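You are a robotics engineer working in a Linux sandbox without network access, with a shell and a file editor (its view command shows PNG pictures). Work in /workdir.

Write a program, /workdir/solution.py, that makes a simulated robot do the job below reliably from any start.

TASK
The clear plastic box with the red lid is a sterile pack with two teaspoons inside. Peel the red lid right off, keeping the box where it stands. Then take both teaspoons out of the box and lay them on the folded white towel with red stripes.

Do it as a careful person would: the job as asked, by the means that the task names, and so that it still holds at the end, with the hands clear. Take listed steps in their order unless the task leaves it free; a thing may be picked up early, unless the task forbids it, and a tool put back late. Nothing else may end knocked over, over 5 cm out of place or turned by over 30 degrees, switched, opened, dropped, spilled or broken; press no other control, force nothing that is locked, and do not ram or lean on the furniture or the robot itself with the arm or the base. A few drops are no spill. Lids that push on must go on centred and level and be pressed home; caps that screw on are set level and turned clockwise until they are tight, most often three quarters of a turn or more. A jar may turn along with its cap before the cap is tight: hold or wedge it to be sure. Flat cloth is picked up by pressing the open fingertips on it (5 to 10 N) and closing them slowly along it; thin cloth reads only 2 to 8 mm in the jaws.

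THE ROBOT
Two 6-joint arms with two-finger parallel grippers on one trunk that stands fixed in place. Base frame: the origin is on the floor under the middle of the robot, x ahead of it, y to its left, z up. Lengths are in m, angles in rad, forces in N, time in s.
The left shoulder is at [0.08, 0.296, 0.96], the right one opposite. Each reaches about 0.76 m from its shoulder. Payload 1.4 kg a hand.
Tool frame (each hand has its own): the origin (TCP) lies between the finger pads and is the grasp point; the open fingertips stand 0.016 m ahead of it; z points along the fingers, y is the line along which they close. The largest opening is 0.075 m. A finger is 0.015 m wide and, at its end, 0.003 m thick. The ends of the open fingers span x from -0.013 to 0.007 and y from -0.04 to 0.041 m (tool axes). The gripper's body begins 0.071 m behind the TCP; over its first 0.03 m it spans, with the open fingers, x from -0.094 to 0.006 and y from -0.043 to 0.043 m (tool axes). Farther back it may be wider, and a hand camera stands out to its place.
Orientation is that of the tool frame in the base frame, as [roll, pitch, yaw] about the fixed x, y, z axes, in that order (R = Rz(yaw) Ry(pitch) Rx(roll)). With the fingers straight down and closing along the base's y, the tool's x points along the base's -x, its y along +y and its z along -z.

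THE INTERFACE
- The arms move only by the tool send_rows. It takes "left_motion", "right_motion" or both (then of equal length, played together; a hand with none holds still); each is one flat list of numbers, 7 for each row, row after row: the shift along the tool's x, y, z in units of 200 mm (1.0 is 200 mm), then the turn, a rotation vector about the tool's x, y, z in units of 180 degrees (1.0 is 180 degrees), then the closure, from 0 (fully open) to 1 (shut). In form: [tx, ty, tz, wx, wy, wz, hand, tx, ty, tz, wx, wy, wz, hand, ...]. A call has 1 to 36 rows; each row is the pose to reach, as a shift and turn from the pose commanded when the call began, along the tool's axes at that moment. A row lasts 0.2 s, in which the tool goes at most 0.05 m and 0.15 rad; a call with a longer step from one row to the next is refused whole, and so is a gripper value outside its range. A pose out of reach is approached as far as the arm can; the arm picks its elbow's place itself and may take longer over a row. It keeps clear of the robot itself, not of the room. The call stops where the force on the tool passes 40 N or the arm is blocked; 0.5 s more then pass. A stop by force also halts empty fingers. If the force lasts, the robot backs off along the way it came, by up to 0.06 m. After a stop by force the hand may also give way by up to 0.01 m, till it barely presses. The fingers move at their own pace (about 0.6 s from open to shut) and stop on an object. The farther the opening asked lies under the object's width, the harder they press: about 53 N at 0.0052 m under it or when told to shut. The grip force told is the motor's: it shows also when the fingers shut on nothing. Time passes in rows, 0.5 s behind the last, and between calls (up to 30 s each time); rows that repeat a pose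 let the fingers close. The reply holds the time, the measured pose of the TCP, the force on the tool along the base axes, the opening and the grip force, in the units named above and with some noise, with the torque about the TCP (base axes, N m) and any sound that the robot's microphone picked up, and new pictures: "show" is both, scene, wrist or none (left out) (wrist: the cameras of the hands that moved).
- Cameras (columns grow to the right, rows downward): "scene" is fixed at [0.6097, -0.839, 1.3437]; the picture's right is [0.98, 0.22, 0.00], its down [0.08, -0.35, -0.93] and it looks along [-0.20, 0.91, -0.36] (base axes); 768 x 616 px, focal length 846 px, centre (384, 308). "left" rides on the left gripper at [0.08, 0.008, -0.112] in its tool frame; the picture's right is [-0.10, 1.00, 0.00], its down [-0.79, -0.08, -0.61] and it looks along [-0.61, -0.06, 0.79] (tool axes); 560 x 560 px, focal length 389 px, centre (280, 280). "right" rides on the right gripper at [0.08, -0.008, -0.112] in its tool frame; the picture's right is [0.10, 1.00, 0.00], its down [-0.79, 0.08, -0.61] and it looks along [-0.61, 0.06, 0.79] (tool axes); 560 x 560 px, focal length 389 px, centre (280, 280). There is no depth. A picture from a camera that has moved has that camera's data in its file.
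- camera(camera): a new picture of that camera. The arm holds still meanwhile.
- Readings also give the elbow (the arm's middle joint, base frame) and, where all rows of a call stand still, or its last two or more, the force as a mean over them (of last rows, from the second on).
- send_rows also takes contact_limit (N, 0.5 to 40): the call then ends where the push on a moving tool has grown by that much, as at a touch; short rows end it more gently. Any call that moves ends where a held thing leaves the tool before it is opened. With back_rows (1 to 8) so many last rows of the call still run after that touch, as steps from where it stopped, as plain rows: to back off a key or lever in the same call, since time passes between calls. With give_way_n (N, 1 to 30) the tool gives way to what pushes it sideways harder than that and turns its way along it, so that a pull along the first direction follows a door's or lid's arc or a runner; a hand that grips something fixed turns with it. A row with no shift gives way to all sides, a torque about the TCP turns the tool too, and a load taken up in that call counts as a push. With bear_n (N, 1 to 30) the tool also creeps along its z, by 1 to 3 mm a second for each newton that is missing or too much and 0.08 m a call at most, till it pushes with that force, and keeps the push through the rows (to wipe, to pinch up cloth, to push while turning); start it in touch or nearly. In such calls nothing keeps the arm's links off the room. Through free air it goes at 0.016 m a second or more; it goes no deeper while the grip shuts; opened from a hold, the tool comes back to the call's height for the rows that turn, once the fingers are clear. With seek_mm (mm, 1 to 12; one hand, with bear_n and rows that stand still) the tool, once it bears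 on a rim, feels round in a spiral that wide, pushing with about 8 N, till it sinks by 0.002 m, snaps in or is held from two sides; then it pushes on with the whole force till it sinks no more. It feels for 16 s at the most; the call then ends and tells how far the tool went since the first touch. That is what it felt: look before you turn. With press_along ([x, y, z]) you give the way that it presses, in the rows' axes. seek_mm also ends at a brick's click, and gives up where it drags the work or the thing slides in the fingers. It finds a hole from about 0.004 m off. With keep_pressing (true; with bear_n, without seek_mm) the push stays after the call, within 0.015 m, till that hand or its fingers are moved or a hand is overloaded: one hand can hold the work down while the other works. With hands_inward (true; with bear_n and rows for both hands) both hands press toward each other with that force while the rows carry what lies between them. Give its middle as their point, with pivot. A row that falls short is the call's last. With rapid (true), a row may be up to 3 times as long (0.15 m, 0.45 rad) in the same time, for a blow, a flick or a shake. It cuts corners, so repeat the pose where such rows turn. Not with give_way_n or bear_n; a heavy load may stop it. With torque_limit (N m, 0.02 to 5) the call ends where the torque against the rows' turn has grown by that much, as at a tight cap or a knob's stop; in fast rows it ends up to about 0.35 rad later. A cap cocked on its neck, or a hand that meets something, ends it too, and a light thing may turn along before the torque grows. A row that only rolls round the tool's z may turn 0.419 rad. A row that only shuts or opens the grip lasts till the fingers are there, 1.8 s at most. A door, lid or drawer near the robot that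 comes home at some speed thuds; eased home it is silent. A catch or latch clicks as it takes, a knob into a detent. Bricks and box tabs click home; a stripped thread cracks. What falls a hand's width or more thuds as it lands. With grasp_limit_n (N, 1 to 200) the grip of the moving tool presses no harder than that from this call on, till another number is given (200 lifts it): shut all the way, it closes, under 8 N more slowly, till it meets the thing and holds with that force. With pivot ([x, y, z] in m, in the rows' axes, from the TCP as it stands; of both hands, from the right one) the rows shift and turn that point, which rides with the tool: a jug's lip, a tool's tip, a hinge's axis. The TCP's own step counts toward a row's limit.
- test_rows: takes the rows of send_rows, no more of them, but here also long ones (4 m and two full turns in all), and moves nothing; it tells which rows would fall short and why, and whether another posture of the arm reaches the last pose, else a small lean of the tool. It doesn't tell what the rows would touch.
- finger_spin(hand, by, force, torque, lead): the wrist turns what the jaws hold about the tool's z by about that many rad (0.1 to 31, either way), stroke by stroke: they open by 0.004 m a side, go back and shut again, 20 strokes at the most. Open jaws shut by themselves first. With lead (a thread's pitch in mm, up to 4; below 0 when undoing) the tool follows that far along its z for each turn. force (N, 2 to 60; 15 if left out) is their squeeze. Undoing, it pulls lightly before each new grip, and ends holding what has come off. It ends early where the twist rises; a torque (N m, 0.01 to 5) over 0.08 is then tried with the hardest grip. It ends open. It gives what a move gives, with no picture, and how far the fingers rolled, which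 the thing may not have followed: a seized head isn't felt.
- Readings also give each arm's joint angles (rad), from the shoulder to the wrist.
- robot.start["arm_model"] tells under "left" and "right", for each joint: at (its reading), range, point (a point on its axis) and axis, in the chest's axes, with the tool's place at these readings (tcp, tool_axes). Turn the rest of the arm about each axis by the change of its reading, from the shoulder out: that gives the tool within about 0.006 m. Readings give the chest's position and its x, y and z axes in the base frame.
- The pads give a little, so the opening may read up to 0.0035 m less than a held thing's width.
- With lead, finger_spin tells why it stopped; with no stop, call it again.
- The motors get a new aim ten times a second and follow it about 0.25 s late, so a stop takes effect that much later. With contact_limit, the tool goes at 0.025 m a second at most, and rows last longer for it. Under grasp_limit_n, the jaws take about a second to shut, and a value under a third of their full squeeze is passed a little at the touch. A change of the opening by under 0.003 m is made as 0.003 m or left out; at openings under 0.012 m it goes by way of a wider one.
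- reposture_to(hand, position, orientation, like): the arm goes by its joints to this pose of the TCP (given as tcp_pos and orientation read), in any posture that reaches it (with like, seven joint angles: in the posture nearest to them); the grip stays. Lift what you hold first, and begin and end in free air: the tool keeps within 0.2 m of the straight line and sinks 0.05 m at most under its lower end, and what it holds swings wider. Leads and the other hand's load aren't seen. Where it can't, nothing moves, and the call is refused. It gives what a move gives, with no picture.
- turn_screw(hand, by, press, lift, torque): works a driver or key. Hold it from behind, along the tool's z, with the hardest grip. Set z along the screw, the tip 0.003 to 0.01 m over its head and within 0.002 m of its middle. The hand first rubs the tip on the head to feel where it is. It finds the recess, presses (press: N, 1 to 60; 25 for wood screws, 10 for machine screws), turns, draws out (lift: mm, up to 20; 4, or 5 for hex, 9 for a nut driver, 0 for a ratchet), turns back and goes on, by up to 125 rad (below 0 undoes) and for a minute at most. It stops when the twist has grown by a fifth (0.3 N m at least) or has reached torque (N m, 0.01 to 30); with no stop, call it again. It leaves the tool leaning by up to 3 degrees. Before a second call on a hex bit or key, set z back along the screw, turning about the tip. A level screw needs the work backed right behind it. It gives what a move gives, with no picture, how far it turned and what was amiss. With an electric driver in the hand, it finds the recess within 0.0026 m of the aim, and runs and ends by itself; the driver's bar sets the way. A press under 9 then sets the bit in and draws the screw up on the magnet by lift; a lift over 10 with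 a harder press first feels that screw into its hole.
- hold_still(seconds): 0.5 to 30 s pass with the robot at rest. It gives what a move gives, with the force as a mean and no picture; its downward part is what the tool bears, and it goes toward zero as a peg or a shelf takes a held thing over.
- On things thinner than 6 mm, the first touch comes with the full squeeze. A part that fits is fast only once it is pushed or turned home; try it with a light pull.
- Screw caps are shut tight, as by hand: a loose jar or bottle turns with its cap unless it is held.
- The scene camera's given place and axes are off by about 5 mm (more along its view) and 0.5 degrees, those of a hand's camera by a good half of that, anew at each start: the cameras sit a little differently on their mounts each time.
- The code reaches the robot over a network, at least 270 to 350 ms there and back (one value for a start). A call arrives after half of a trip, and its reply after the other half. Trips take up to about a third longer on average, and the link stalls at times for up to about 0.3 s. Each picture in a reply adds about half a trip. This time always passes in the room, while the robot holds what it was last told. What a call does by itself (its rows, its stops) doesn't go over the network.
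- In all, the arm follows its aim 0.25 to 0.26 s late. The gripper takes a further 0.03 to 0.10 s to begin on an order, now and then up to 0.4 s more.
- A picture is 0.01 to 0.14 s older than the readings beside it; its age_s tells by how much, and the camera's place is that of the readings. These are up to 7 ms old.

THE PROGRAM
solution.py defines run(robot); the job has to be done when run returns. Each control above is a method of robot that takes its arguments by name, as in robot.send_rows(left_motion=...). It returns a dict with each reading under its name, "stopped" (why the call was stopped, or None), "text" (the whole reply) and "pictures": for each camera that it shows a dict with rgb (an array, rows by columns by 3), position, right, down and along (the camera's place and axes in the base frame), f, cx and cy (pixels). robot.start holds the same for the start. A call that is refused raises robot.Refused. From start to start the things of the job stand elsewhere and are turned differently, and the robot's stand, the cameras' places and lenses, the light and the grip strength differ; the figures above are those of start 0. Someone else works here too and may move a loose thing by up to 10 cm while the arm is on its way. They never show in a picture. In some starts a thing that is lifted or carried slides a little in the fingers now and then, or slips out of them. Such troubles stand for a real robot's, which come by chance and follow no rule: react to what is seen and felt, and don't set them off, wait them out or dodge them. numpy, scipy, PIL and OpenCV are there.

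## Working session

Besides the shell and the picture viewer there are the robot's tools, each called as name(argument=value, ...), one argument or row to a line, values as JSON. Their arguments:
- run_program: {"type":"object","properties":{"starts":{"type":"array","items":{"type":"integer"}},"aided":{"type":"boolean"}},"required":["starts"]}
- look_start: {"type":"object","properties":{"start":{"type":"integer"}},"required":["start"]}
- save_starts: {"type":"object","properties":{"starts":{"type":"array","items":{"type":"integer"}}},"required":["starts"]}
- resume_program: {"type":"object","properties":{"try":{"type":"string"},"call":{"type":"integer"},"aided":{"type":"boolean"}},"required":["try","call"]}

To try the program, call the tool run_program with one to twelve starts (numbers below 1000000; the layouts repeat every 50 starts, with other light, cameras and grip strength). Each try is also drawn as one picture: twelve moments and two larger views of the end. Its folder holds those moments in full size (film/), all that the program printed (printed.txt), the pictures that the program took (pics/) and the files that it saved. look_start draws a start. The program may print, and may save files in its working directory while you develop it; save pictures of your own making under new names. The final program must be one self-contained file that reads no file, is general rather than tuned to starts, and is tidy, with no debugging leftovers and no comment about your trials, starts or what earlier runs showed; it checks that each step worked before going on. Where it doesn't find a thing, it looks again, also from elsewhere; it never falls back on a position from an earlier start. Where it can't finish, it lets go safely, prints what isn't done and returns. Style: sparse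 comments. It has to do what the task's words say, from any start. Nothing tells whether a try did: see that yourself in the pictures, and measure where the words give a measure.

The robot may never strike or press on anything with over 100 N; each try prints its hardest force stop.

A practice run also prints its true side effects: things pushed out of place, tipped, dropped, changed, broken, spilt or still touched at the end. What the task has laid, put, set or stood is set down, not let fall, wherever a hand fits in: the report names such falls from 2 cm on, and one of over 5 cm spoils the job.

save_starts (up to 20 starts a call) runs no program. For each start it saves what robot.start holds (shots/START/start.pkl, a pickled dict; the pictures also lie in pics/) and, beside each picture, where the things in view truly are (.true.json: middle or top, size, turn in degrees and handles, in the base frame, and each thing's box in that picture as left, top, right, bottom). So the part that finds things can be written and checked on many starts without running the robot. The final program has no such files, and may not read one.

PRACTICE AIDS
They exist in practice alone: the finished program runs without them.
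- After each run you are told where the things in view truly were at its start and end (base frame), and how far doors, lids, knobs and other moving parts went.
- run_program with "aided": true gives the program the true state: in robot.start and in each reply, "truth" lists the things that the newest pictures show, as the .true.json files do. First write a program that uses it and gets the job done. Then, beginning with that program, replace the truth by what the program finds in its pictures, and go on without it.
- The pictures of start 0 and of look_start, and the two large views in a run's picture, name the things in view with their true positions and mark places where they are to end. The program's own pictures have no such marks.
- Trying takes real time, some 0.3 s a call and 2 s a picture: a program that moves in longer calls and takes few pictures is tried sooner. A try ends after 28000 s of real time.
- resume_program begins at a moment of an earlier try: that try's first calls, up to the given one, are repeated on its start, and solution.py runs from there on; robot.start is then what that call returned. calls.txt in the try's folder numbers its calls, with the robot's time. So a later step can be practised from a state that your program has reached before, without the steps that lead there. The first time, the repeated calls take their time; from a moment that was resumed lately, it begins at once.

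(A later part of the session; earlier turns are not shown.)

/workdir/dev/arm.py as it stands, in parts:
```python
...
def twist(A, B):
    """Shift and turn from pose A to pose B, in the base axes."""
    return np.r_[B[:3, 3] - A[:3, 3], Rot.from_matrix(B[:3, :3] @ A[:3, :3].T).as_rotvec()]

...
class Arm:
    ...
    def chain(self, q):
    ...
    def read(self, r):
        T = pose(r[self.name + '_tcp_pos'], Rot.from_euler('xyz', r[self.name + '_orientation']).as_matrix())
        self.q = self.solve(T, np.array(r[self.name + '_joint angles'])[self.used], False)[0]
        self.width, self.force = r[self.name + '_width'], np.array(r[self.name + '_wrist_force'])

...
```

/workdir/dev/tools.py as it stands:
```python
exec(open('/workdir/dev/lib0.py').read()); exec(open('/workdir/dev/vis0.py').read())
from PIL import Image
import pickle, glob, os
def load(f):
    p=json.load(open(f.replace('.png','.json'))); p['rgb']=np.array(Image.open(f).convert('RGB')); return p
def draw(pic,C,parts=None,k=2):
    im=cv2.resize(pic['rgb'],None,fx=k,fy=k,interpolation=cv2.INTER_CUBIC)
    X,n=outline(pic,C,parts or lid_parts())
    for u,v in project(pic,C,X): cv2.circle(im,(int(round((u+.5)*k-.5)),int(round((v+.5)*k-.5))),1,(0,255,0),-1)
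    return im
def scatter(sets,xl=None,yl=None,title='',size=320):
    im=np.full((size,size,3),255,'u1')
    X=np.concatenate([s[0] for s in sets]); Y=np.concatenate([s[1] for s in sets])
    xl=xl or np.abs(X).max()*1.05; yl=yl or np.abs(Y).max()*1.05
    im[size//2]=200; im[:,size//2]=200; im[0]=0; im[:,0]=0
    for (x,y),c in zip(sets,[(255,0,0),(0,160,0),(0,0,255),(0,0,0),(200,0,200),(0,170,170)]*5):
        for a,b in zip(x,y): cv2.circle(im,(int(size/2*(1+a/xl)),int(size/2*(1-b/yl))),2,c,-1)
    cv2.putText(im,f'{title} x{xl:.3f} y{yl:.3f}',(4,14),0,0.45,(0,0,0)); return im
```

```bash
cd /workdir/dev; cat >> tools.py <<'E'
exec(open('/workdir/dev/lib1.py').read()); exec(open('/workdir/dev/arm.py').read())
E
grep -h 'look\|mount' ../runs/006_start1/printed.txt | cut -c1-150; cat > t8.py <<'E'
from tools import *
for s in (1,2):
    st,B,log=pickle.load(open(f'/workdir/runs/006_start{s}/log.pkl','rb'))
    for h in ('left','right'):
        a=Arm(h,st); print(s,h)
        for n,q,M,res,F in log:
            if n!=h or res is None: continue
            T=a.chain(q)[0]; d=twist(T,res[0])
            with np.printoptions(precision=1): print('  ',q.round(1),f'{res[1]:.2f}',d[:3]*1000,np.degrees(d[3:]),np.degrees(T[:3,:3].T@d[3:]))
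E
python3 t8.py
```

```text
mount [ 0.0802  0.0074 -0.1122] 0.89193726 0.8187812847362181 [ 0.0802  0.0073 -0.1121]
    look q=0.90 m=0.10 change=[-0.4  3.3 -4.5] [2.8 1.2 0.2] offset=[ 0.3  0.6  0.   1.5  2.  -0.8] [ 2.5 -3.   1.6]
    look q=0.82 m=0.10 change=[ 0.7  0.  -1.3] [-0.3 -0.5  0.1] offset=[ 0.2  0.5  0.3  0.8  2.  -0.7] [ 1.5 -2.2  0.2]
    look q=0.67 m=0.11 change=[-0.1 -1.9  1. ] [-0.2 -0.2 -0.1] offset=[ 0.4  0.5  0.2  0.7  2.  -0.6] [ 1.4 -2.8  0.4]
    look q=0.44 m=0.16 change=[0.4 0.4 0.4] [-0.  -0.   0.1] offset=[ 0.3  0.5  0.2  0.7  2.  -0.5] [ 1.5 -2.7  0.5]
    look q=0.63 m=0.17 change=[-0.4  0.1  0.4] [ 0.   0.8 -0.2] offset=[ 0.3  0.6  0.   1.5  1.6 -0.6] [ 3.8 -3.1  2.2]
    look q=0.79 m=0.10 change=[ 1.1  1.  -2.3] [ 0.3 -0.2  0. ] offset=[ 0.2  0.7  0.3  1.   1.9 -1. ] [ 3.8 -2.8  1. ]
    look q=0.71 m=0.12 change=[ 0.2 -0.9 -0.6] [ 0.1 -0.2  0.3] offset=[ 0.4  0.8  0.4  0.7  2.3 -0.9] [ 3.8 -3.8  0.6]
    look q=0.81 m=0.15 change=[-3.1 -0.6 -0.6] [-0.3 -1.7 -0.7] offset=[ 0.7  0.5  1.5 -2.1  2.4 -1.9] [-0.4 -1.8 -3. ]
    look q=0.65 m=0.22 change=[  6.7 -11.3   2. ] [-0.5  4.   8.1] offset=[ 1.4  2.1 -3.   8.6 10.   5.5] [  6.7 -24.3   7.5]
    look q=0.42 m=0.24 change=[-9.7 11.8 13.1] [ 0.5  8.3 -5. ] offset=[-0.4 -0.3 -5.2 21.6  2.4  8. ] [ 5.7 -7.2 38.8]
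    look q=0.54 m=0.41 change=[ 15.4  -4.8 -18. ] [  4.  -17.7  -4.8] offset=[ 0.3 -1.2  2.2  0.8  3.3 -1.1] [-15.4  -8.6   5.3]
    look q=0.75 m=0.14 change=[24.4  1.4 -3.1] [-2.8  1.1 -0.8] offset=[-0.7  1.   1.4  0.1 -0.  -1.1] [ 2.2 -4.6  9.8]
    look q=0.79 m=0.10 change=[-0.6  2.1  0.9] [ 0.2 -1.8  0. ] offset=[-0.5  0.5  1.9 -1.6  1.  -1.6] [-1.8 -1.9  6.8]
    look q=0.92 m=0.11 change=[-2.9 -3.9  0.3] [0.9 0.9 0.4] offset=[ 0.1  0.8  1.6 -0.3  2.  -1.1] [-0.9 -5.8  8.8]
mount [ 0.0802 -0.0096 -0.1194] 0.5612797 6.923836509239209 [ 0.0784 -0.0111 -0.1122]
    look q=0.94 m=0.10 change=[-0.1 11.3  8. ] [ 1.2 -3.8  1.9] offset=[ 0.9 -0.4  0.  -3.3  0.3 -1.8] [-4.9  0.5 -3.1]
    look q=0.88 m=0.11 change=[-1.5  0.4 -0.7] [-0.1 -0.2 -0. ] offset=[ 1.  -0.4  0.2 -3.5  0.6 -1.8] [-6.2  0.4 -3.8]
    look q=0.75 m=0.23 change=[-4.2 -2.4  3.5] [-0.3 -0.1  0.3] offset=[ 1.  -0.9  0.  -2.5  0.4 -2.5] [-7.9 -0.8 -2.3]
    look q=0.83 m=0.15 change=[ 0.  -0.2 -3.5] [ 0.8  0.  -0.3] offset=[ 0.8 -0.7  0.7 -4.3  0.1 -1.5] [-10.   -1.1  -4.9]
    look q=0.80 m=0.16 change=[-2.1 -2.7  2.3] [-0.6 -0.3 -0.1] offset=[ 0.7 -1.2  0.6 -3.1  0.4 -2.5] [-11.6  -2.3  -3.1]
    look q=0.81 m=0.14 change=[ 1.9 -2.7 -2.1] [ 0.1 -0.1 -0.3] offset=[ 0.5 -1.   0.8 -3.5  0.4 -2.4] [-11.5  -3.   -3.9]
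    look q=0.72 m=0.11 change=[ 0.5  0.7 -0.1] [ 0.1 -0.1 -0.2] offset=[ 0.5 -1.   0.8 -3.9  0.6 -2.2] [-11.7  -2.7  -4.2]
    look q=0.78 m=0.09 change=[-2.9 -0.   0.5] [0.2 0.3 0.5] offset=[ 0.6 -1.   0.9 -3.6  0.1 -2.3] [-12.3  -2.9  -4.1]
    look q=0.64 m=0.21 change=[ 8.5  4.3 15.3] [ 2.3 -2.6 -1.1] offset=[ 0.4 -1.5 -0.  -7.4 -0.3  0. ] [-14.   -2.2  -4.3]
look failed 0
1 left
   [0.4 0.1 1.5 0.9 1.6 0.1] 0.90 [-0.4  3.3 -4.5] [2.8 1.2 0.2] [-2.1  1.9  1.2]
   [0.5 0.2 1.4 0.9 1.8 0.4] 0.82 [ 0.3  3.4 -5.9] [2.6 0.6 0.3] [-2.3  0.6  1.3]
   [0.4 0.4 1.2 0.9 1.8 0.4] 0.67 [-0.2  1.4 -5.5] [2.4 0.6 0.3] [-2.1  0.6  1.2]
   [0.4 0.5 1.1 0.9 1.8 0.3] 0.44 [-0.2  1.6 -5.4] [2.4 0.6 0.4] [-2.2  0.6  1. ]
   [ 0.3  0.5  1.   1.1  1.5 -0.1] 0.63 [ 0.   1.6 -5.4] [2.3 1.4 0.1] [-1.3  2.3  0.7]
   [ 0.5 -0.   1.9  0.4  2.   0.4] 0.79 [ 1.8  3.4 -7.4] [2.9 1.  0.6] [-2.3  1.   1.9]
   [ 0.6 -0.2  2.2  0.   2.1  0.3] 0.71 [ 2.2  2.5 -8.4] [2.9 0.9 1.3] [-2.4  0.9  2.1]
   [ 0.6 -0.1  2.3 -0.1  2.1  0.3] 0.81 [-1.4  2.3 -9. ] [ 2.6 -0.8  0.7] [-1.7 -0.8  2.1]
   [ 0.7 -0.2  2.5 -0.6  2.2  0.2] 0.65 [ 3.1 -7.4 -6.6] [1.8 3.7 9.3] [-9.6  3.3  0. ]
   [ 0.6 -0.1  2.7 -0.9  2.   0. ] 0.42 [-2.2  2.  -1.7] [ 1.6 14.1  4.3] [-4.  14.2 -0.9]
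   [ 0.2 -0.1  2.1  0.   1.3 -0.3] 0.54 [-22.4   1.6  -6.2] [2.7 0.9 2.3] [-2.3  2.7  0.8]
   [ 0.1  0.3  1.3  0.9  1.1 -0.6] 0.75 [ 0.7  1.6 -5.8] [ 0.7  1.9 -0.1] [ 0.8  1.7 -0.7]
   [0.6 0.2 1.5 0.8 2.1 0.6] 0.79 [ 1.2  5.1 -5.3] [ 2.4  0.4 -0. ] [-1.6 -0.   1.8]
   [0.4 0.1 1.5 0.9 1.6 0.1] 0.92 [-1.1  0.9 -5.2] [3.  1.1 0.1] [-2.2  1.8  1.4]
1 right
   [ 0.7  0.3  1.3  0.7  1.5 -0.1] 0.94 [-0.1 11.3  8. ] [ 1.2 -3.8  1.9] [-0.  -3.6 -2.6]
   [ 0.6  0.4  1.3  0.6  1.5 -0. ] 0.88 [-1.8 12.   7.8] [ 1.  -4.2  1.8] [ 0.  -3.6 -2.9]
   [0.3 0.3 1.7 0.2 0.9 1.3] 0.75 [-9.2  6.2  8.8] [-0.2 -5.2  1.7] [-2.4 -0.4 -4.9]
   [0.3 0.5 1.5 0.3 0.7 1.1] 0.83 [-8.7  6.6  3.7] [ 1.1 -5.4  1.4] [-2.4 -0.7 -5.1]
   [ 0.3  0.6  1.6 -0.1  0.6  1.2] 0.80 [-13.3   3.3   7. ] [ 0.3 -5.8  1.1] [-1.8 -0.4 -5.6]
   [ 0.4  0.7  1.5 -0.2  0.7  1.3] 0.81 [-11.7   1.    6. ] [ 0.6 -5.8  0.8] [-2.1 -0.7 -5.5]
   [ 0.4  0.8  1.5 -0.2  0.7  1.3] 0.72 [-11.2   1.8   6.3] [ 0.7 -5.9  0.6] [-2.2 -0.9 -5.5]
   [0.4 0.9 1.2 0.2 0.4 1. ] 0.78 [-13.    2.4   3.1] [ 1.3 -5.7  1.1] [-1.3 -0.4 -5.8]
   [0.4 1.1 0.6 1.  0.6 0.7] 0.64 [-0.6  7.7 17.1] [ 3.5 -8.1  0.6] [-3.7 -3.4 -7.3]
2 left
   [ 0.5 -0.1  1.7  0.9  1.7  0.2] 0.93 [-1.8  1.8 -0.5] [ 2.   0.1 -2.1] [-0.4  0.7  2.8]
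   [0.5 0.1 1.6 0.9 1.9 0.5] 0.91 [-1.3  1.1 -3.2] [ 2.1 -0.1 -1.8] [-0.7 -0.1  2.7]
   [0.5 0.2 1.5 0.9 1.8 0.4] 0.91 [-1.7 -0.3 -2.8] [ 2.1  0.  -2.1] [-0.5  0.   2.9]
   [0.4 0.3 1.4 0.8 1.8 0.4] 0.56 [-1.4 -0.5 -2.5] [ 2.2  0.1 -2.2] [-0.5  0.1  3. ]
   [0.4 0.3 1.3 1.  1.5 0. ] 0.61 [1.1 0.8 3.7] [ 1.6  2.3 -2.3] [0.6 2.8 2.2]
   [ 0.7 -0.2  2.1  0.5  2.1  0.5] 0.85 [-0.5  1.1 -3.4] [ 3.   0.1 -1.2] [-0.9  0.1  3.2]
   [ 0.7 -0.3  2.3  0.1  2.2  0.4] 0.83 [ 0.1 -0.1 -3.5] [ 3.6  0.  -0.3] [-1.2  0.   3.4]
   [ 0.7 -0.3  2.4  0.   2.2  0.4] 0.83 [-4.  -0.3 -4.5] [ 3.2 -2.4 -1.1] [-0.2 -2.3  3.4]
   [ 0.8 -0.3  2.6 -0.4  2.4  0.3] 0.73 [  1.  -15.   -1.3] [3.3 2.1 9.9] [-10.5   1.5   1.2]
   [ 0.7 -0.3  2.9 -0.9  2.1  0. ] 0.46 [ 1.  14.2  2.4] [  6.2   7.6 -11.1] [10.7  8.5  5.6]
   [ 0.5 -0.3  2.2  0.2  1.7 -0. ] 0.93 [-1.5 -0.4 -1.7] [ 2.7 -0.3 -1.6] [0.  0.5 3.1]
   [ 0.2  0.   1.7  0.9  1.1 -0.5] 0.92 [ 0.1  2.3 -1.4] [-0.5 -0.5 -2. ] [ 1.3 -0.6  1.5]
   [0.7 0.1 1.6 0.9 2.2 0.8] 0.84 [-1.6  2.4 -3.5] [ 2.4  0.3 -1.9] [-0.3 -0.2  3. ]
   [ 0.5 -0.1  1.7  0.9  1.7  0.2] 0.93 [-2.2 -0.4 -1.3] [ 2.2 -0.  -2. ] [-0.6  0.5  2.8]
2 right
   [ 0.8  0.1  1.5  0.7  1.6 -0. ] 1.00 [ 2.5 -4.9 -6.7] [-1.9  1.3 -0.3] [ 0.6  2.3 -0.1]
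   [ 0.8  0.2  1.6  0.4  1.5 -0. ] 0.98 [ 3.8 -4.2 -8.7] [-2.   1.1 -0.6] [ 0.9  2.2 -0.1]
   [0.4 0.1 2.  0.  1.  1.3] 0.75 [ 3.5  0.7 -7.6] [-1.4  1.7 -0.6] [ 2.1 -0.2  1. ]
   [0.4 0.3 1.8 0.1 0.8 1.1] 0.94 [ 4.   0.7 -6.8] [-1.1  1.7 -0.6] [1.5 0.  1.5]
   [ 0.4  0.4  2.  -0.4  0.7  1.2] 0.91 [ 5.1  1.6 -7. ] [-1.   1.7 -0.8] [ 1.4 -0.4  1.5]
   [ 0.4  0.5  1.9 -0.4  0.7  1.3] 0.86 [ 6.9 -0.5 -7.9] [-1.1  1.6 -1.1] [ 1.4 -0.7  1.5]
   [ 0.4  0.5  1.9 -0.5  0.7  1.3] 0.89 [ 6.5 -1.9 -7.2] [-1.3  1.6 -1.2] [ 1.6 -0.8  1.4]
   [ 0.4  0.7  1.6 -0.2  0.5  1. ] 0.82 [ 4.7 -0.  -5.9] [-1.2  1.8 -0.4] [1.2 0.  1.9]
   [0.4 0.6 1.3 0.6 0.7 0.7] 0.77 [ 4.8 -1.8 -6.5] [-1.2  1.7 -0.9] [1.2 0.1 1.9]
   [0.4 0.1 2.  0.  1.  1.3] 0.72 [ 4.7 -0.9 -7.1] [-1.4  1.7 -0.9] [ 2.1 -0.5  1.1]
```

```bash
cd /workdir && ls && cat mk.sh pp.sh && cat dev/lib0.py && cat dev/vis0.py
```

```text
dev
mk.sh
mont.py
pics
pp.sh
runs
shots
solution.py
start0
summ.py
#!/bin/bash
# usage: mk.sh body.py [libs...]
cd /workdir/dev; b=$1; shift
cat lib0.py "$@" $b > /workdir/solution.py
#!/bin/bash
grep -v 'joints allow a turn[^,]*, [-0-9.]*\]"\]$' $1/printed.txt | grep -v '^        ' | cut -c1-${2:-240}
import numpy as np, json
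from scipy.spatial.transform import Rotation as Rot
np.set_printoptions(precision=4, suppress=True, linewidth=160)

def pose(p, R):
    T = np.eye(4); T[:3, :3] = R; T[:3, 3] = p
    return T
def unit(v):
    v = np.asarray(v, float); return v / np.linalg.norm(v)
def frame(z, x):
    z = unit(z); x = np.asarray(x, float); x = unit(x - z * (x @ z))
    return np.column_stack([x, np.cross(z, x), z])
def rot(axis, deg):
    return Rot.from_rotvec(unit(axis) * np.radians(deg)).as_matrix()
DOWN = frame([0, 0, -1], [-1, 0, 0])

class Bot:
    def __init__(s, robot):
        s.r = robot; s.last = robot.start
        s.grip = {h: 1 - s.last[h + '_width'] / 0.075 for h in ('left', 'right')}
        for h in s.grip: s.grip[h] = float(np.clip(s.grip[h], 0, 1))
    def T(s, h):
        return pose(s.last[h + '_tcp_pos'], Rot.from_euler('xyz', s.last[h + '_orientation']).as_matrix())
    def say(s, tag, h):
        r = s.last
        print(f"[{r['time']:.1f}] {tag} {h} p={np.array(r[h+'_tcp_pos'])} o={np.array(r[h+'_orientation'])} F={r[h+'_wrist_force']} M={r[h+'_moment']} w={r[h+'_width']} g={r[h+'_grasp_force']} q={r[h+'_joint angles']} stop={r['stopped']}")
        extra = [l for l in r['text'].split('\n') if not l.startswith(('left_', 'right_', 'time', 'chest'))]
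        if extra: print('    ', extra)
        if 'truth' in r and r['truth']:
            tr = r['truth']; tr = tr['things'] if isinstance(tr, dict) and 'things' in tr else tr
            for t in tr:
                if isinstance(t, dict) and t.get('name') in ('lid', 'food box', 'teaspoon') and t['centre'][2] > 0.8:
                    print('       ', t['name'], t['centre'], t.get('yaw'), t.get('tilt'), t.get('foot_top_z'))
    def rows(s, h, Ts, grip=None, step=0.04, turn=0.12):
        T0 = s.T(h); g = s.grip[h] if grip is None else grip
        out = []; prev = T0
        for T in Ts:
            dp = T[:3, 3] - prev[:3, 3]; w = Rot.from_matrix(prev[:3, :3].T @ T[:3, :3]).as_rotvec()
            n = max(1, int(np.ceil(max(np.linalg.norm(dp) / step, np.linalg.norm(w) / turn))))
            for k in range(1, n + 1):
                Tk = pose(prev[:3, 3] + dp * k / n, prev[:3, :3] @ Rot.from_rotvec(w * k / n).as_matrix())
                D = np.linalg.inv(T0) @ Tk
                out.append(list(D[:3, 3] / 0.2) + list(Rot.from_matrix(D[:3, :3]).as_rotvec() / np.pi) + [g])
            prev = T
        s.grip[h] = g
        return out
    def go(s, h, *Ts, grip=None, step=0.04, turn=0.12, hold=0, tag='go', **kw):
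        rows = s.rows(h, Ts, grip, step, turn)
        rows += [rows[-1]] * hold
        s.last = s.r.send_rows(**{h + '_motion': [float(v) for r in rows for v in r]}, **kw)
        s.say(tag, h)
        return s.last
    def shift(s, h, d, **kw):
        T = s.T(h); T[:3, 3] += d
        return s.go(h, T, **kw)
    def jaw(s, h, width, **kw):
        return s.go(h, s.T(h), grip=float(np.clip(1 - width / 0.075, 0, 1)), hold=3, tag='jaw', **kw)
import cv2
from scipy.optimize import least_squares
from scipy.ndimage import map_coordinates

SHAPE = dict(a=0.0845, b=0.0486, r=0.030, z0=0.0508, z1=0.065, z2=0.068, inset=0.0045, tw=0.0247, tz0=0.0409, tz1=0.065, tx=0.0843)

def ring(a, b, r, z, n=7):
    pts = []
    for k, (sx, sy) in enumerate([(1, 1), (-1, 1), (-1, -1), (1, -1)]):
        t = np.linspace(0, np.pi / 2, n) + k * np.pi / 2
        pts.append(np.column_stack([sx * (a - r) + r * np.cos(t), sy * (b - r) + r * np.sin(t), np.full(n, z)]))
    return np.vstack(pts)

def lid_parts(S=SHAPE):
    i = S['inset']
    body = np.vstack([ring(S['a'], S['b'], S['r'], S['z0']), ring(S['a'], S['b'], S['r'], S['z1']),
                      ring(S['a'] - 0.3 * i, S['b'] - 0.3 * i, S['r'] - 0.3 * i, S['z1'] + 0.7 * (S['z2'] - S['z1'])),
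                      ring(S['a'] - i, S['b'] - i, S['r'] - i, S['z2'])])
    tabs = [np.array([[s * x, y, z] for x in (S['tx'] - 0.0015, S['tx']) for y in (-S['tw'], S['tw']) for z in (S['tz0'], S['tz1'])]) for s in (-1, 1)]
    return [body] + tabs

def cam_pose(p):
    U, _, V = np.linalg.svd(np.column_stack([p['right'], p['down'], p['along']]))
    return pose(p['position'], U @ V)

def project(pic, C, P):
    Q = (np.atleast_2d(P) - C[:3, 3]) @ C[:3, :3]
    return Q[:, :2] / np.maximum(Q[:, 2:], 0.01) * pic['f'] + [pic['cx'] - 0.5, pic['cy'] - 0.5]

def redness(rgb):
    c = cv2.GaussianBlur(rgb.astype(np.float32), (0, 0), 0.7)
    return (c[..., 0] - np.maximum(c[..., 1], c[..., 2])) / (c[..., 0] + 12)

def outline(pic, C, parts, gap=4.0):
    """3-D points on the silhouette, with their outward normals in the picture."""
    hulls = []
    for P in parts:
        uv = project(pic, C, P)
        k = cv2.convexHull(uv.astype(np.float32), returnPoints=False)[:, 0]
        hulls.append((P[k], uv[k]))
    out, nor = [], []
    for j, (P, uv) in enumerate(hulls):
        mid = uv.mean(0)
        d = np.roll(uv, -1, 0) - uv; L = np.linalg.norm(d, axis=1); cum = np.r_[0, np.cumsum(L)]
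        s = np.arange(gap / 2, min(cum[-1], 4000), gap); i = np.searchsorted(cum, s, 'right') - 1
        t = ((s - cum[i]) / L[i])[:, None]
        X = P[i] * (1 - t) + np.roll(P, -1, 0)[i] * t
        n = np.column_stack([d[i, 1], -d[i, 0]]) / L[i, None]
        q = project(pic, C, X)
        n *= np.sign(((q - mid) * n).sum(1))[:, None]
        keep = np.ones(len(q), bool)
        for m, (_, other) in enumerate(hulls):
            if m != j:
                o = other.astype(np.float32)
                keep &= np.array([cv2.pointPolygonTest(o, (float(u), float(v)), False) < 0 for u, v in q + 1.5 * n], bool)
        out.append(X[keep]); nor.append(n[keep])
    return np.vstack(out), np.vstack(nor)

def find_edges(pic, red, q, n, reach):
    s = np.arange(-reach - 2, reach + 2.01, 0.5)
    xy = q[:, None] + s[None, :, None] * n[:, None]
    v = map_coordinates(red, [xy[..., 1], xy[..., 0]], order=1, cval=np.nan)
    c = pic['rgb'].astype(np.float32)
    d = map_coordinates(cv2.GaussianBlur(c[..., 0] - c[..., 1], (0, 0), 0.7), [xy[..., 1], xy[..., 0]], order=1, cval=np.nan)
    lum = map_coordinates(c.max(2), [xy[..., 1], xy[..., 0]], order=1, cval=np.nan)
    g = np.nan_to_num(v[:, :-8] - v[:, 8:]) * (v[:, :-8] > 0.25) * (v[:, 8:] < 0.3)
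    k = np.argmax(g * (1 - 0.5 * (s[4:-4] / reach) ** 2), 1); r = np.arange(len(q))
    ok = g[r, k] > 0.18
    w = d[r[:, None], k[:, None] + np.arange(9)]
    lo, hi = w[:, -1], w[:, 0]
    ok &= hi - lo > 12
    fr = np.clip((w - lo[:, None]) / np.maximum(hi - lo, 1)[:, None], 0, 1)
    off = s[k] + 0.5 * (fr.sum(1) - 0.5)
    return q + np.nan_to_num(off)[:, None] * n, ok

def nudge(C, x, about):
    R = Rot.from_rotvec(x[3:]).as_matrix()
    return pose(about + R @ (C[:3, 3] - about) + x[:3], R @ C[:3, :3])

def fit_lid(pic, C0, parts=None, sig=(0.02, 0.08), reaches=(25, 16, 10, 6, 4, 3, 3), C=None):
    """Camera pose in the box's frame."""
    parts = parts or lid_parts(); red = redness(pic['rgb']); C = C0 if C is None else C
    for reach in reaches:
        X, n = outline(pic, C, parts)
        e, ok = find_edges(pic, red, project(pic, C, X), n, reach)
        if ok.sum() < 20: return None, 0, 0
        def res(x):
            K = nudge(C, x, C[:3, 3])
            prior = np.r_[(K[:3, 3] - C0[:3, 3]) / sig[0], Rot.from_matrix(K[:3, :3] @ C0[:3, :3].T).as_rotvec() / sig[1]]
            return np.r_[((project(pic, K, X[ok]) - e[ok]) * n[ok]).sum(1), prior]
        r = least_squares(res, np.zeros(6), loss='cauchy', f_scale=max(0.6, reach / 5), x_scale=[0.001] * 3 + [0.005] * 3, max_nfev=15)
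        C = nudge(C, r.x, C[:3, 3])
    d = r.fun[:-6]
    return C, (np.abs(d) < 1.2).sum() / len(X), np.median(np.abs(d))
```

```bash
cd /workdir && cat dev/lib1.py && cat dev/arm.py && cat dev/e4.py && cat dev/tools.py
```

```text
TIPS = [((0.004, -0.040, 0.008), [(179.6, 239.8), (174.3, 238.4), (171.1, 240.4), (141.8, 281.4), (136.8, 286.9), (117.4, 305.4), (187.3, 305.4), (186.2, 262.4)]),
        ((0.004, 0.040, 0.008), [(380.4, 222.8), (378.3, 247.2), (382.6, 285.4), (434.4, 285.4), (434.4, 271.8), (417.9, 257.8), (388.1, 222.1), (384.3, 220.9)])]

def nominal_mount(h):
    s = 1 if h == 'left' else -1
    return pose([0.08, s * 0.0079, -0.1113], frame([-0.6091, -s * 0.0598, 0.7908], [-s * 0.0975, 0.9952, 0.0]))

def fit_mount(h, pic):
    g = np.log(pic['rgb'][..., 0].astype(np.float32) + 8)
    if h == 'right': g = g[:, ::-1].copy()
    offs, scores = [], []
    for _, poly in TIPS:
        poly = np.array(poly); apex = poly[np.argmin(poly[:, 1])]
        u0, v0 = int(apex[0]) - 35, int(apex[1]) - 12
        big = np.ones((56 * 8, 70 * 8), np.float32)
        cv2.fillPoly(big, [np.round((poly - [u0, v0] + 0.5) * 8 - 0.5).astype(np.int32)], 0)
        t = cv2.GaussianBlur(cv2.resize(big, (70, 56), interpolation=cv2.INTER_AREA), (0, 0), 0.8)
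        r = cv2.matchTemplate(g[v0 - 25:v0 + 81, u0 - 25:u0 + 95], t, cv2.TM_CCOEFF_NORMED)
        j, i = np.array(np.unravel_index(r[1:-1, 1:-1].argmax(), (49, 49))) + 1
        peak = lambda a, b, c: 0.5 * (a - c) / min(a - 2 * b + c, -1e-6)
        offs.append([i - 25 + peak(*r[j, i - 1:i + 2]), j - 25 + peak(*r[j - 1:j + 2, i])]); scores.append(r[j, i])
    M = nominal_mount('left'); P = np.array([p for p, _ in TIPS]); want = project(pic, M, P) + offs
    r = least_squares(lambda d: np.r_[(project(pic, pose(M[:3, 3] + d, M[:3, :3]), P) - want).ravel(), d / 0.008], np.zeros(3), x_scale=0.001)
    d = r.x * ([1, 1, 1] if h == 'left' else [1, -1, 1])
    M = nominal_mount(h); M[:3, 3] += d
    return M, min(scores), np.abs(r.fun[:4]).max()

class Dev(Bot):
    def __init__(s, robot, B=None):
        super().__init__(robot)
        s.dp = {h: np.zeros(3) for h in ('left', 'right')}; s.dR = {h: np.eye(3) for h in ('left', 'right')}
        s.M = {}; s.B = B
    def mounts(s):
        for h in ('left', 'right'):
            s.M[h], sc, e = fit_mount(h, s.r.start['pictures'][h]); print('mount', h, s.M[h][:3, 3], sc, e)
    def truth(s, name):
        return [t for t in s.last['truth'] if t['name'] == name]
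    def true(s, h):
        T = s.T(h); return pose(T[:3, 3] + s.dp[h], T[:3, :3] @ s.dR[h])
    def toread(s, h, T):
        return pose(T[:3, 3] - s.dp[h], T[:3, :3] @ s.dR[h].T)
    def at(s, h, *Tb, **kw):
        return s.go(h, *[s.toread(h, s.B @ T) for T in Tb], **kw)
    def look(s, h, sig=(0.02, 0.08), reaches=(25, 16, 10, 6, 4, 3, 3)):
        pic = s.last['pictures'][h]
        C0 = np.linalg.inv(s.B) @ s.true(h) @ s.M[h]
        C, q, m = fit_lid(pic, C0, sig=sig, reaches=reaches)
        if C is None or q < 0.3:
            print('look failed', q); return
        Tb = C @ np.linalg.inv(s.M[h]); T = s.B @ Tb; R = s.T(h)
        s.dp[h] = T[:3, 3] - R[:3, 3]; s.dR[h] = R[:3, :3].T @ T[:3, :3]
        print(f'  look {h} q={q:.2f} m={m:.2f} tcp_in_box={Tb[:3,3]} z={Tb[:3,2]} x={Tb[:3,0]} dp={s.dp[h]} dR={np.degrees(Rot.from_matrix(s.dR[h]).as_rotvec())}')
        return Tb
def back(T, d, up=0.0):
    T = T.copy(); T[:3, 3] -= d * T[:3, 2]; T[2, 3] += up; return T
def aim(yaw, dip, side):
    """fingers point along yaw, dipped; jaws close in the vertical plane; camera on the given side (+1 left)."""
    y, d = np.radians(yaw), np.radians(dip)
    return frame([np.cos(y) * np.cos(d), np.sin(y) * np.cos(d), -np.sin(d)], [-side * np.sin(y), side * np.cos(y), 0])

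PLAY = np.array([0.004, 0.009, 0.009, 0.007, 0.007, 0.006])

def twist(A, B):
    """Shift and turn from pose A to pose B, in the base axes."""
    return np.r_[B[:3, 3] - A[:3, 3], Rot.from_matrix(B[:3, :3] @ A[:3, :3].T).as_rotvec()]

def spin(w):
    return cv2.Rodrigues(np.asarray(w, float))[0]

class Arm:
    def __init__(self, name, start):
        m = start['arm_model'][name]
        self.name = name
        self.used = [i for i, a in enumerate(m['axis']) if any(a)]
        chest = np.array(start['chest position'])
        self.axis = np.array([unit(m['axis'][i]) for i in self.used])
        self.point = np.array(m['point'])[self.used] + chest
        self.zero = np.array(m['at'])[self.used]
        self.lo, self.hi = np.array(m['range'])[self.used].T
        self.lo[2] = max(self.lo[2], 0.25)
        self.tool = pose(np.array(m['tcp']) + chest, Rot.from_matrix(np.array(m['tool_axes']).T).as_matrix())
        self.mount = nominal_mount(name)
        self.offset, self.shift = np.zeros(6), np.zeros(3)
        self.read(start)
        self.aim, self.grip = self.q.copy(), 0.0

    def chain(self, q):
        T, axes, points = np.eye(4), [], []
        for a, p, angle in zip(self.axis, self.point, q - self.zero):
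            axes.append(T[:3, :3] @ a)
            points.append(T[:3, :3] @ p + T[:3, 3])
            R = spin(a * angle)
            T = T @ pose(p - R @ p, R)
        T = T @ self.tool
        return T, np.hstack([np.cross(axes, T[:3, 3] - np.array(points)), axes]).T

    def solve(self, T, q, limits=True):
        weight = np.array([1, 1, 1, 0.2, 0.2, 0.2])
        for _ in range(40):
            E, J = self.chain(q)
            e, J = twist(E, T) * weight, J * weight[:, None]
            if np.abs(e).max() < 2e-5:
                break
            q = q + np.clip(np.linalg.solve(J.T @ J + 2e-5 * np.eye(6), J.T @ e), -0.3, 0.3)
            if limits:
                q = np.clip(q, self.lo + self.offset + 0.015, self.hi + self.offset - 0.015)
        return q, np.linalg.norm(e)

    def read(self, r):
        T = pose(r[self.name + '_tcp_pos'], Rot.from_euler('xyz', r[self.name + '_orientation']).as_matrix())
        self.q = self.solve(T, np.array(r[self.name + '_joint angles'])[self.used], False)[0]
        self.width, self.force = r[self.name + '_width'], np.array(r[self.name + '_wrist_force'])

    def at(self, q=None):
        """True pose of the TCP."""
        T = self.chain((self.q if q is None else q) + self.offset)[0]
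        T[:3, 3] += self.shift
        return T

    def joints_for(self, T, q):
        q, err = self.solve(pose(T[:3, 3] - self.shift, T[:3, :3]), q + self.offset)
        return q - self.offset, err

    def learn(self, T):
        """Take T as the true pose of the TCP now."""
        spread = np.array([0.01, 0.01, 0.015, 0.03, 0.03, 0.05, 0.003, 0.003, 0.003])
        for _ in range(2):
            J = np.hstack([self.chain(self.q + self.offset)[1], np.eye(6, 3)]) * spread
            x = spread * (np.linalg.pinv(J) @ twist(self.at(), T))
            self.offset, self.shift = self.offset + x[:6], self.shift + x[6:]

    def plan(self, goals, step=0.035, turn=0.11, start=None):
        """Joint aims along straight lines through the goals, leading each joint by its dead band."""
        q, prev, aims = self.q, self.at(), []
        lead = np.clip(self.aim - q, -PLAY, PLAY)
        for T in goals:
            d = twist(prev, T)
            n = max(1, int(np.ceil(max(np.linalg.norm(d[:3]) / step, np.linalg.norm(d[3:]) / turn))))
            for k in range(1, n + 1):
                nxt, err = self.joints_for(pose(prev[:3, 3] + d[:3] * k / n, spin(d[3:] * k / n) @ prev[:3, :3]), q)
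                if err > 0.004:
                    raise ValueError(f'out of reach {err:.3f} {nxt}')
                lead = np.clip(lead + (nxt - q) * 8, -PLAY, PLAY)
                q = nxt
                aims.append(q + lead)
            prev = T
        return aims

    def rows(self, aims):
        base, out, prev = np.linalg.inv(self.chain(self.aim)[0]), [], self.aim
        for aim in aims:
            d = twist(self.chain(prev)[0], self.chain(aim)[0])
            n = max(1, int(np.ceil(max(np.linalg.norm(d[:3]) / 0.047, np.linalg.norm(d[3:]) / 0.14))))
            for k in range(1, n + 1):
                D = base @ self.chain(prev + (aim - prev) * k / n)[0]
                out.append([*(D[:3, 3] / 0.2), *(Rot.from_matrix(D[:3, :3]).as_rotvec() / np.pi), self.grip])
            prev = aim
        return out

class Rig:
    def __init__(self, robot):
        self.robot, self.last = robot, robot.start
        self.left, self.right = Arm('left', robot.start), Arm('right', robot.start)
        self.B = None

    def take(self, r):
        self.last = r
        self.left.read(r); self.right.read(r)
        return r

    def say(self, arm, tag, goal=None):
        r = self.last; T = arm.at(); Tb = T if self.B is None else np.linalg.inv(self.B) @ T
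        e = '' if goal is None else f' err={twist(goal, T)[:3]*1000}'
        with np.printoptions(precision=1):
            print(f"[{r['time']:.1f}] {tag} {arm.name} p={Tb[:3,3]*1000}{'' if goal is None else ' err='+str(twist(goal, T)[:3]*1000)} lead={twist(T, arm.at(arm.aim))[:3]*1000} F={arm.force} w={arm.width} g={r[arm.name+'_grasp_force']} {r['stopped'] or ''}")
        extra = [l for l in r['text'].split('\n') if not l.startswith(('left', 'right', 'time', 'chest'))]
        if extra: print('    ', extra)
        if r.get('truth'):
            s = '; '.join(f"{t['name']} {t['centre']} y{t['yaw']:.0f} t{t['tilt']}" for t in r['truth'] if t['name'] in ('lid', 'food box', 'teaspoon') and t['centre'][2] > 0.8)
            if s != getattr(self, 'told', None): print('      T:', s)
            self.told = s

    def send(self, arm, aims, free=True, **kw):
        while aims:
            part, aims = aims[:28], aims[28:]
            opts = kw if not aims else {k: v for k, v in kw.items() if k != 'show'}
            r = self.take(self.robot.send_rows(**{arm.name + '_motion': [float(v) for row in arm.rows(part) for v in row]}, **opts))
            arm.aim = part[-1]
            if r['stopped']:
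                arm.aim = arm.q.copy()
                break
        if free:
            arm.aim = arm.q + np.clip(arm.aim - arm.q, -1.7 * PLAY, 1.7 * PLAY)
        return r

    def move(self, arm, *goals, width=None, step=0.035, turn=0.11, rest=1, tag='move', **kw):
        if width is not None:
            arm.grip = float(np.clip(1 - width / 0.075, 0, 1))
        aims = arm.plan(goals, step, turn)
        r = self.send(arm, aims + aims[-1:] * rest, **kw)
        self.say(arm, tag, goals[-1])
        return r

    def push(self, arm, d, w=(0, 0, 0), n=4, rest=1, **kw):
        """Move the aim itself, for work in contact."""
        A = arm.at(arm.aim); q = arm.aim; aims = []
        for k in range(1, n + 1):
            q = arm.joints_for(pose(A[:3, 3] + np.array(d) * k / n, spin(np.array(w) * k / n) @ A[:3, :3]), q)[0]
            aims.append(q)
        r = self.send(arm, aims + aims[-1:] * rest, free=False, **kw)
        self.say(arm, 'push')
        return r

    def jaws(self, arm, width, **kw):
        arm.grip = float(np.clip(1 - width / 0.075, 0, 1))
        r = self.send(arm, [arm.aim] * 2, free=False, **kw)
        self.say(arm, 'jaws')
        return r

    def look(self, arm, sig=(0.02, 0.08), reaches=(25, 16, 10, 6, 4, 3, 3)):
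        pic = self.last['pictures'][arm.name]
        C0 = np.linalg.inv(self.B) @ arm.at() @ arm.mount
        C, q, m = fit_lid(pic, C0, sig=sig, reaches=reaches)
        if C is None or q < 0.3:
            print('look failed', q); return None
        T = self.B @ C @ np.linalg.inv(arm.mount); d = twist(arm.at(), T)
        arm.learn(T)
        with np.printoptions(precision=1):
            print(f'    look q={q:.2f} m={m:.2f} change={d[:3]*1000} {np.degrees(d[3:])} offset={np.degrees(arm.offset)} {arm.shift*1000}')
        return T, q

def fwd(yaw, dip):
    y, d = np.radians(yaw), np.radians(dip)
    return frame([np.cos(y) * np.cos(d), np.sin(y) * np.cos(d), -np.sin(d)], [-np.cos(y) * np.sin(d), -np.sin(y) * np.sin(d), -np.cos(d)])
def up(T, dz):
    return pose(T[:3, 3] + [0, 0, dz], T[:3, :3])

import pickle
def run(robot):
    g = Rig(robot); L, R = g.left, g.right
    c = [t for t in robot.start['truth'] if t['name'] == 'lid'][0]['centre']; B = g.B = pose([c[0], c[1], 0.9], np.eye(3))
    log = []
    for a in (L, R): g.move(a, up(a.at(), 0.13))
    home = L.at()
    for a, views in [(L, [((-0.13, 0.03, 0.15), fwd(-15, 55)), ((-0.10, 0, 0.14), fwd(0, 55)), ((-0.05, 0, 0.12), fwd(0, 55)), ((-0.02, 0, 0.10), fwd(0, 55)), ((-0.04, 0, 0.13), fwd(-25, 60)),
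                          ((-0.11, 0, 0.12), fwd(0, 40)), ((-0.12, 0, 0.12), fwd(0, 25)), ((-0.12, 0, 0.09), fwd(0, 25)), ((-0.14, 0.0, 0.09), fwd(0, 10)), ((-0.12, 0, 0.07), fwd(0, 10)),
                          ((-0.12, 0.05, 0.15), fwd(-30, 40)), ((-0.08, 0.06, 0.14), fwd(-50, 50)), ((-0.1, -0.04, 0.14), fwd(10, 45)), ((-0.13, 0.03, 0.15), fwd(-15, 55))]),
                     (R, [((-0.12, -0.12, 0.16), fwd(45, 45)), ((-0.08, -0.09, 0.13), fwd(45, 40)), ((-0.08, -0.14, 0.16), aim(60, 25, 1)), ((-0.07, -0.12, 0.12), aim(75, 25, 1)), ((-0.06, -0.12, 0.10), aim(75, 15, 1)),
                          ((-0.05, -0.09, 0.08), aim(75, 15, 1)), ((-0.05, -0.08, 0.065), aim(75, 15, 1)), ((-0.05, -0.08, 0.065), aim(90, 15, 1)), ((-0.05, -0.09, 0.09), aim(90, 30, 1)), ((-0.08, -0.14, 0.16), aim(60, 25, 1))])]:
        for i, (p, Rm) in enumerate(views):
            g.move(a, B @ pose(p, Rm), show='wrist', width=0.075 if a is L or i < 3 else 0.04)
            pic = g.last['pictures'][a.name]
            if i == 0:
                a.mount, sc, e = fit_mount(a.name, pic); print('mount', a.mount[:3, 3], sc, e, fit_mount(a.name, robot.start['pictures'][a.name])[0][:3, 3])
            res = g.look(a)
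            log.append((a.name, a.q.copy(), a.mount, res, np.array(g.last[a.name + '_wrist_force'])))
        if a is L: g.move(L, home)
    pickle.dump(({k: v for k, v in robot.start.items() if k != 'pictures'}, B, log), open('log.pkl', 'wb'))
    print('\n' * 3 + '.' * 2000)
exec(open('/workdir/dev/lib0.py').read()); exec(open('/workdir/dev/vis0.py').read())
from PIL import Image
import pickle, glob, os
def load(f):
    p=json.load(open(f.replace('.png','.json'))); p['rgb']=np.array(Image.open(f).convert('RGB')); return p
def draw(pic,C,parts=None,k=2):
    im=cv2.resize(pic['rgb'],None,fx=k,fy=k,interpolation=cv2.INTER_CUBIC)
    X,n=outline(pic,C,parts or lid_parts())
    for u,v in project(pic,C,X): cv2.circle(im,(int(round((u+.5)*k-.5)),int(round((v+.5)*k-.5))),1,(0,255,0),-1)
    return im
def scatter(sets,xl=None,yl=None,title='',size=320):
    im=np.full((size,size,3),255,'u1')
    X=np.concatenate([s[0] for s in sets]); Y=np.concatenate([s[1] for s in sets])
    xl=xl or np.abs(X).max()*1.05; yl=yl or np.abs(Y).max()*1.05
    im[size//2]=200; im[:,size//2]=200; im[0]=0; im[:,0]=0
    for (x,y),c in zip(sets,[(255,0,0),(0,160,0),(0,0,255),(0,0,0),(200,0,200),(0,170,170)]*5):
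        for a,b in zip(x,y): cv2.circle(im,(int(size/2*(1+a/xl)),int(size/2*(1-b/yl))),2,c,-1)
    cv2.putText(im,f'{title} x{xl:.3f} y{yl:.3f}',(4,14),0,0.45,(0,0,0)); return im
exec(open('/workdir/dev/lib1.py').read()); exec(open('/workdir/dev/arm.py').read())
```

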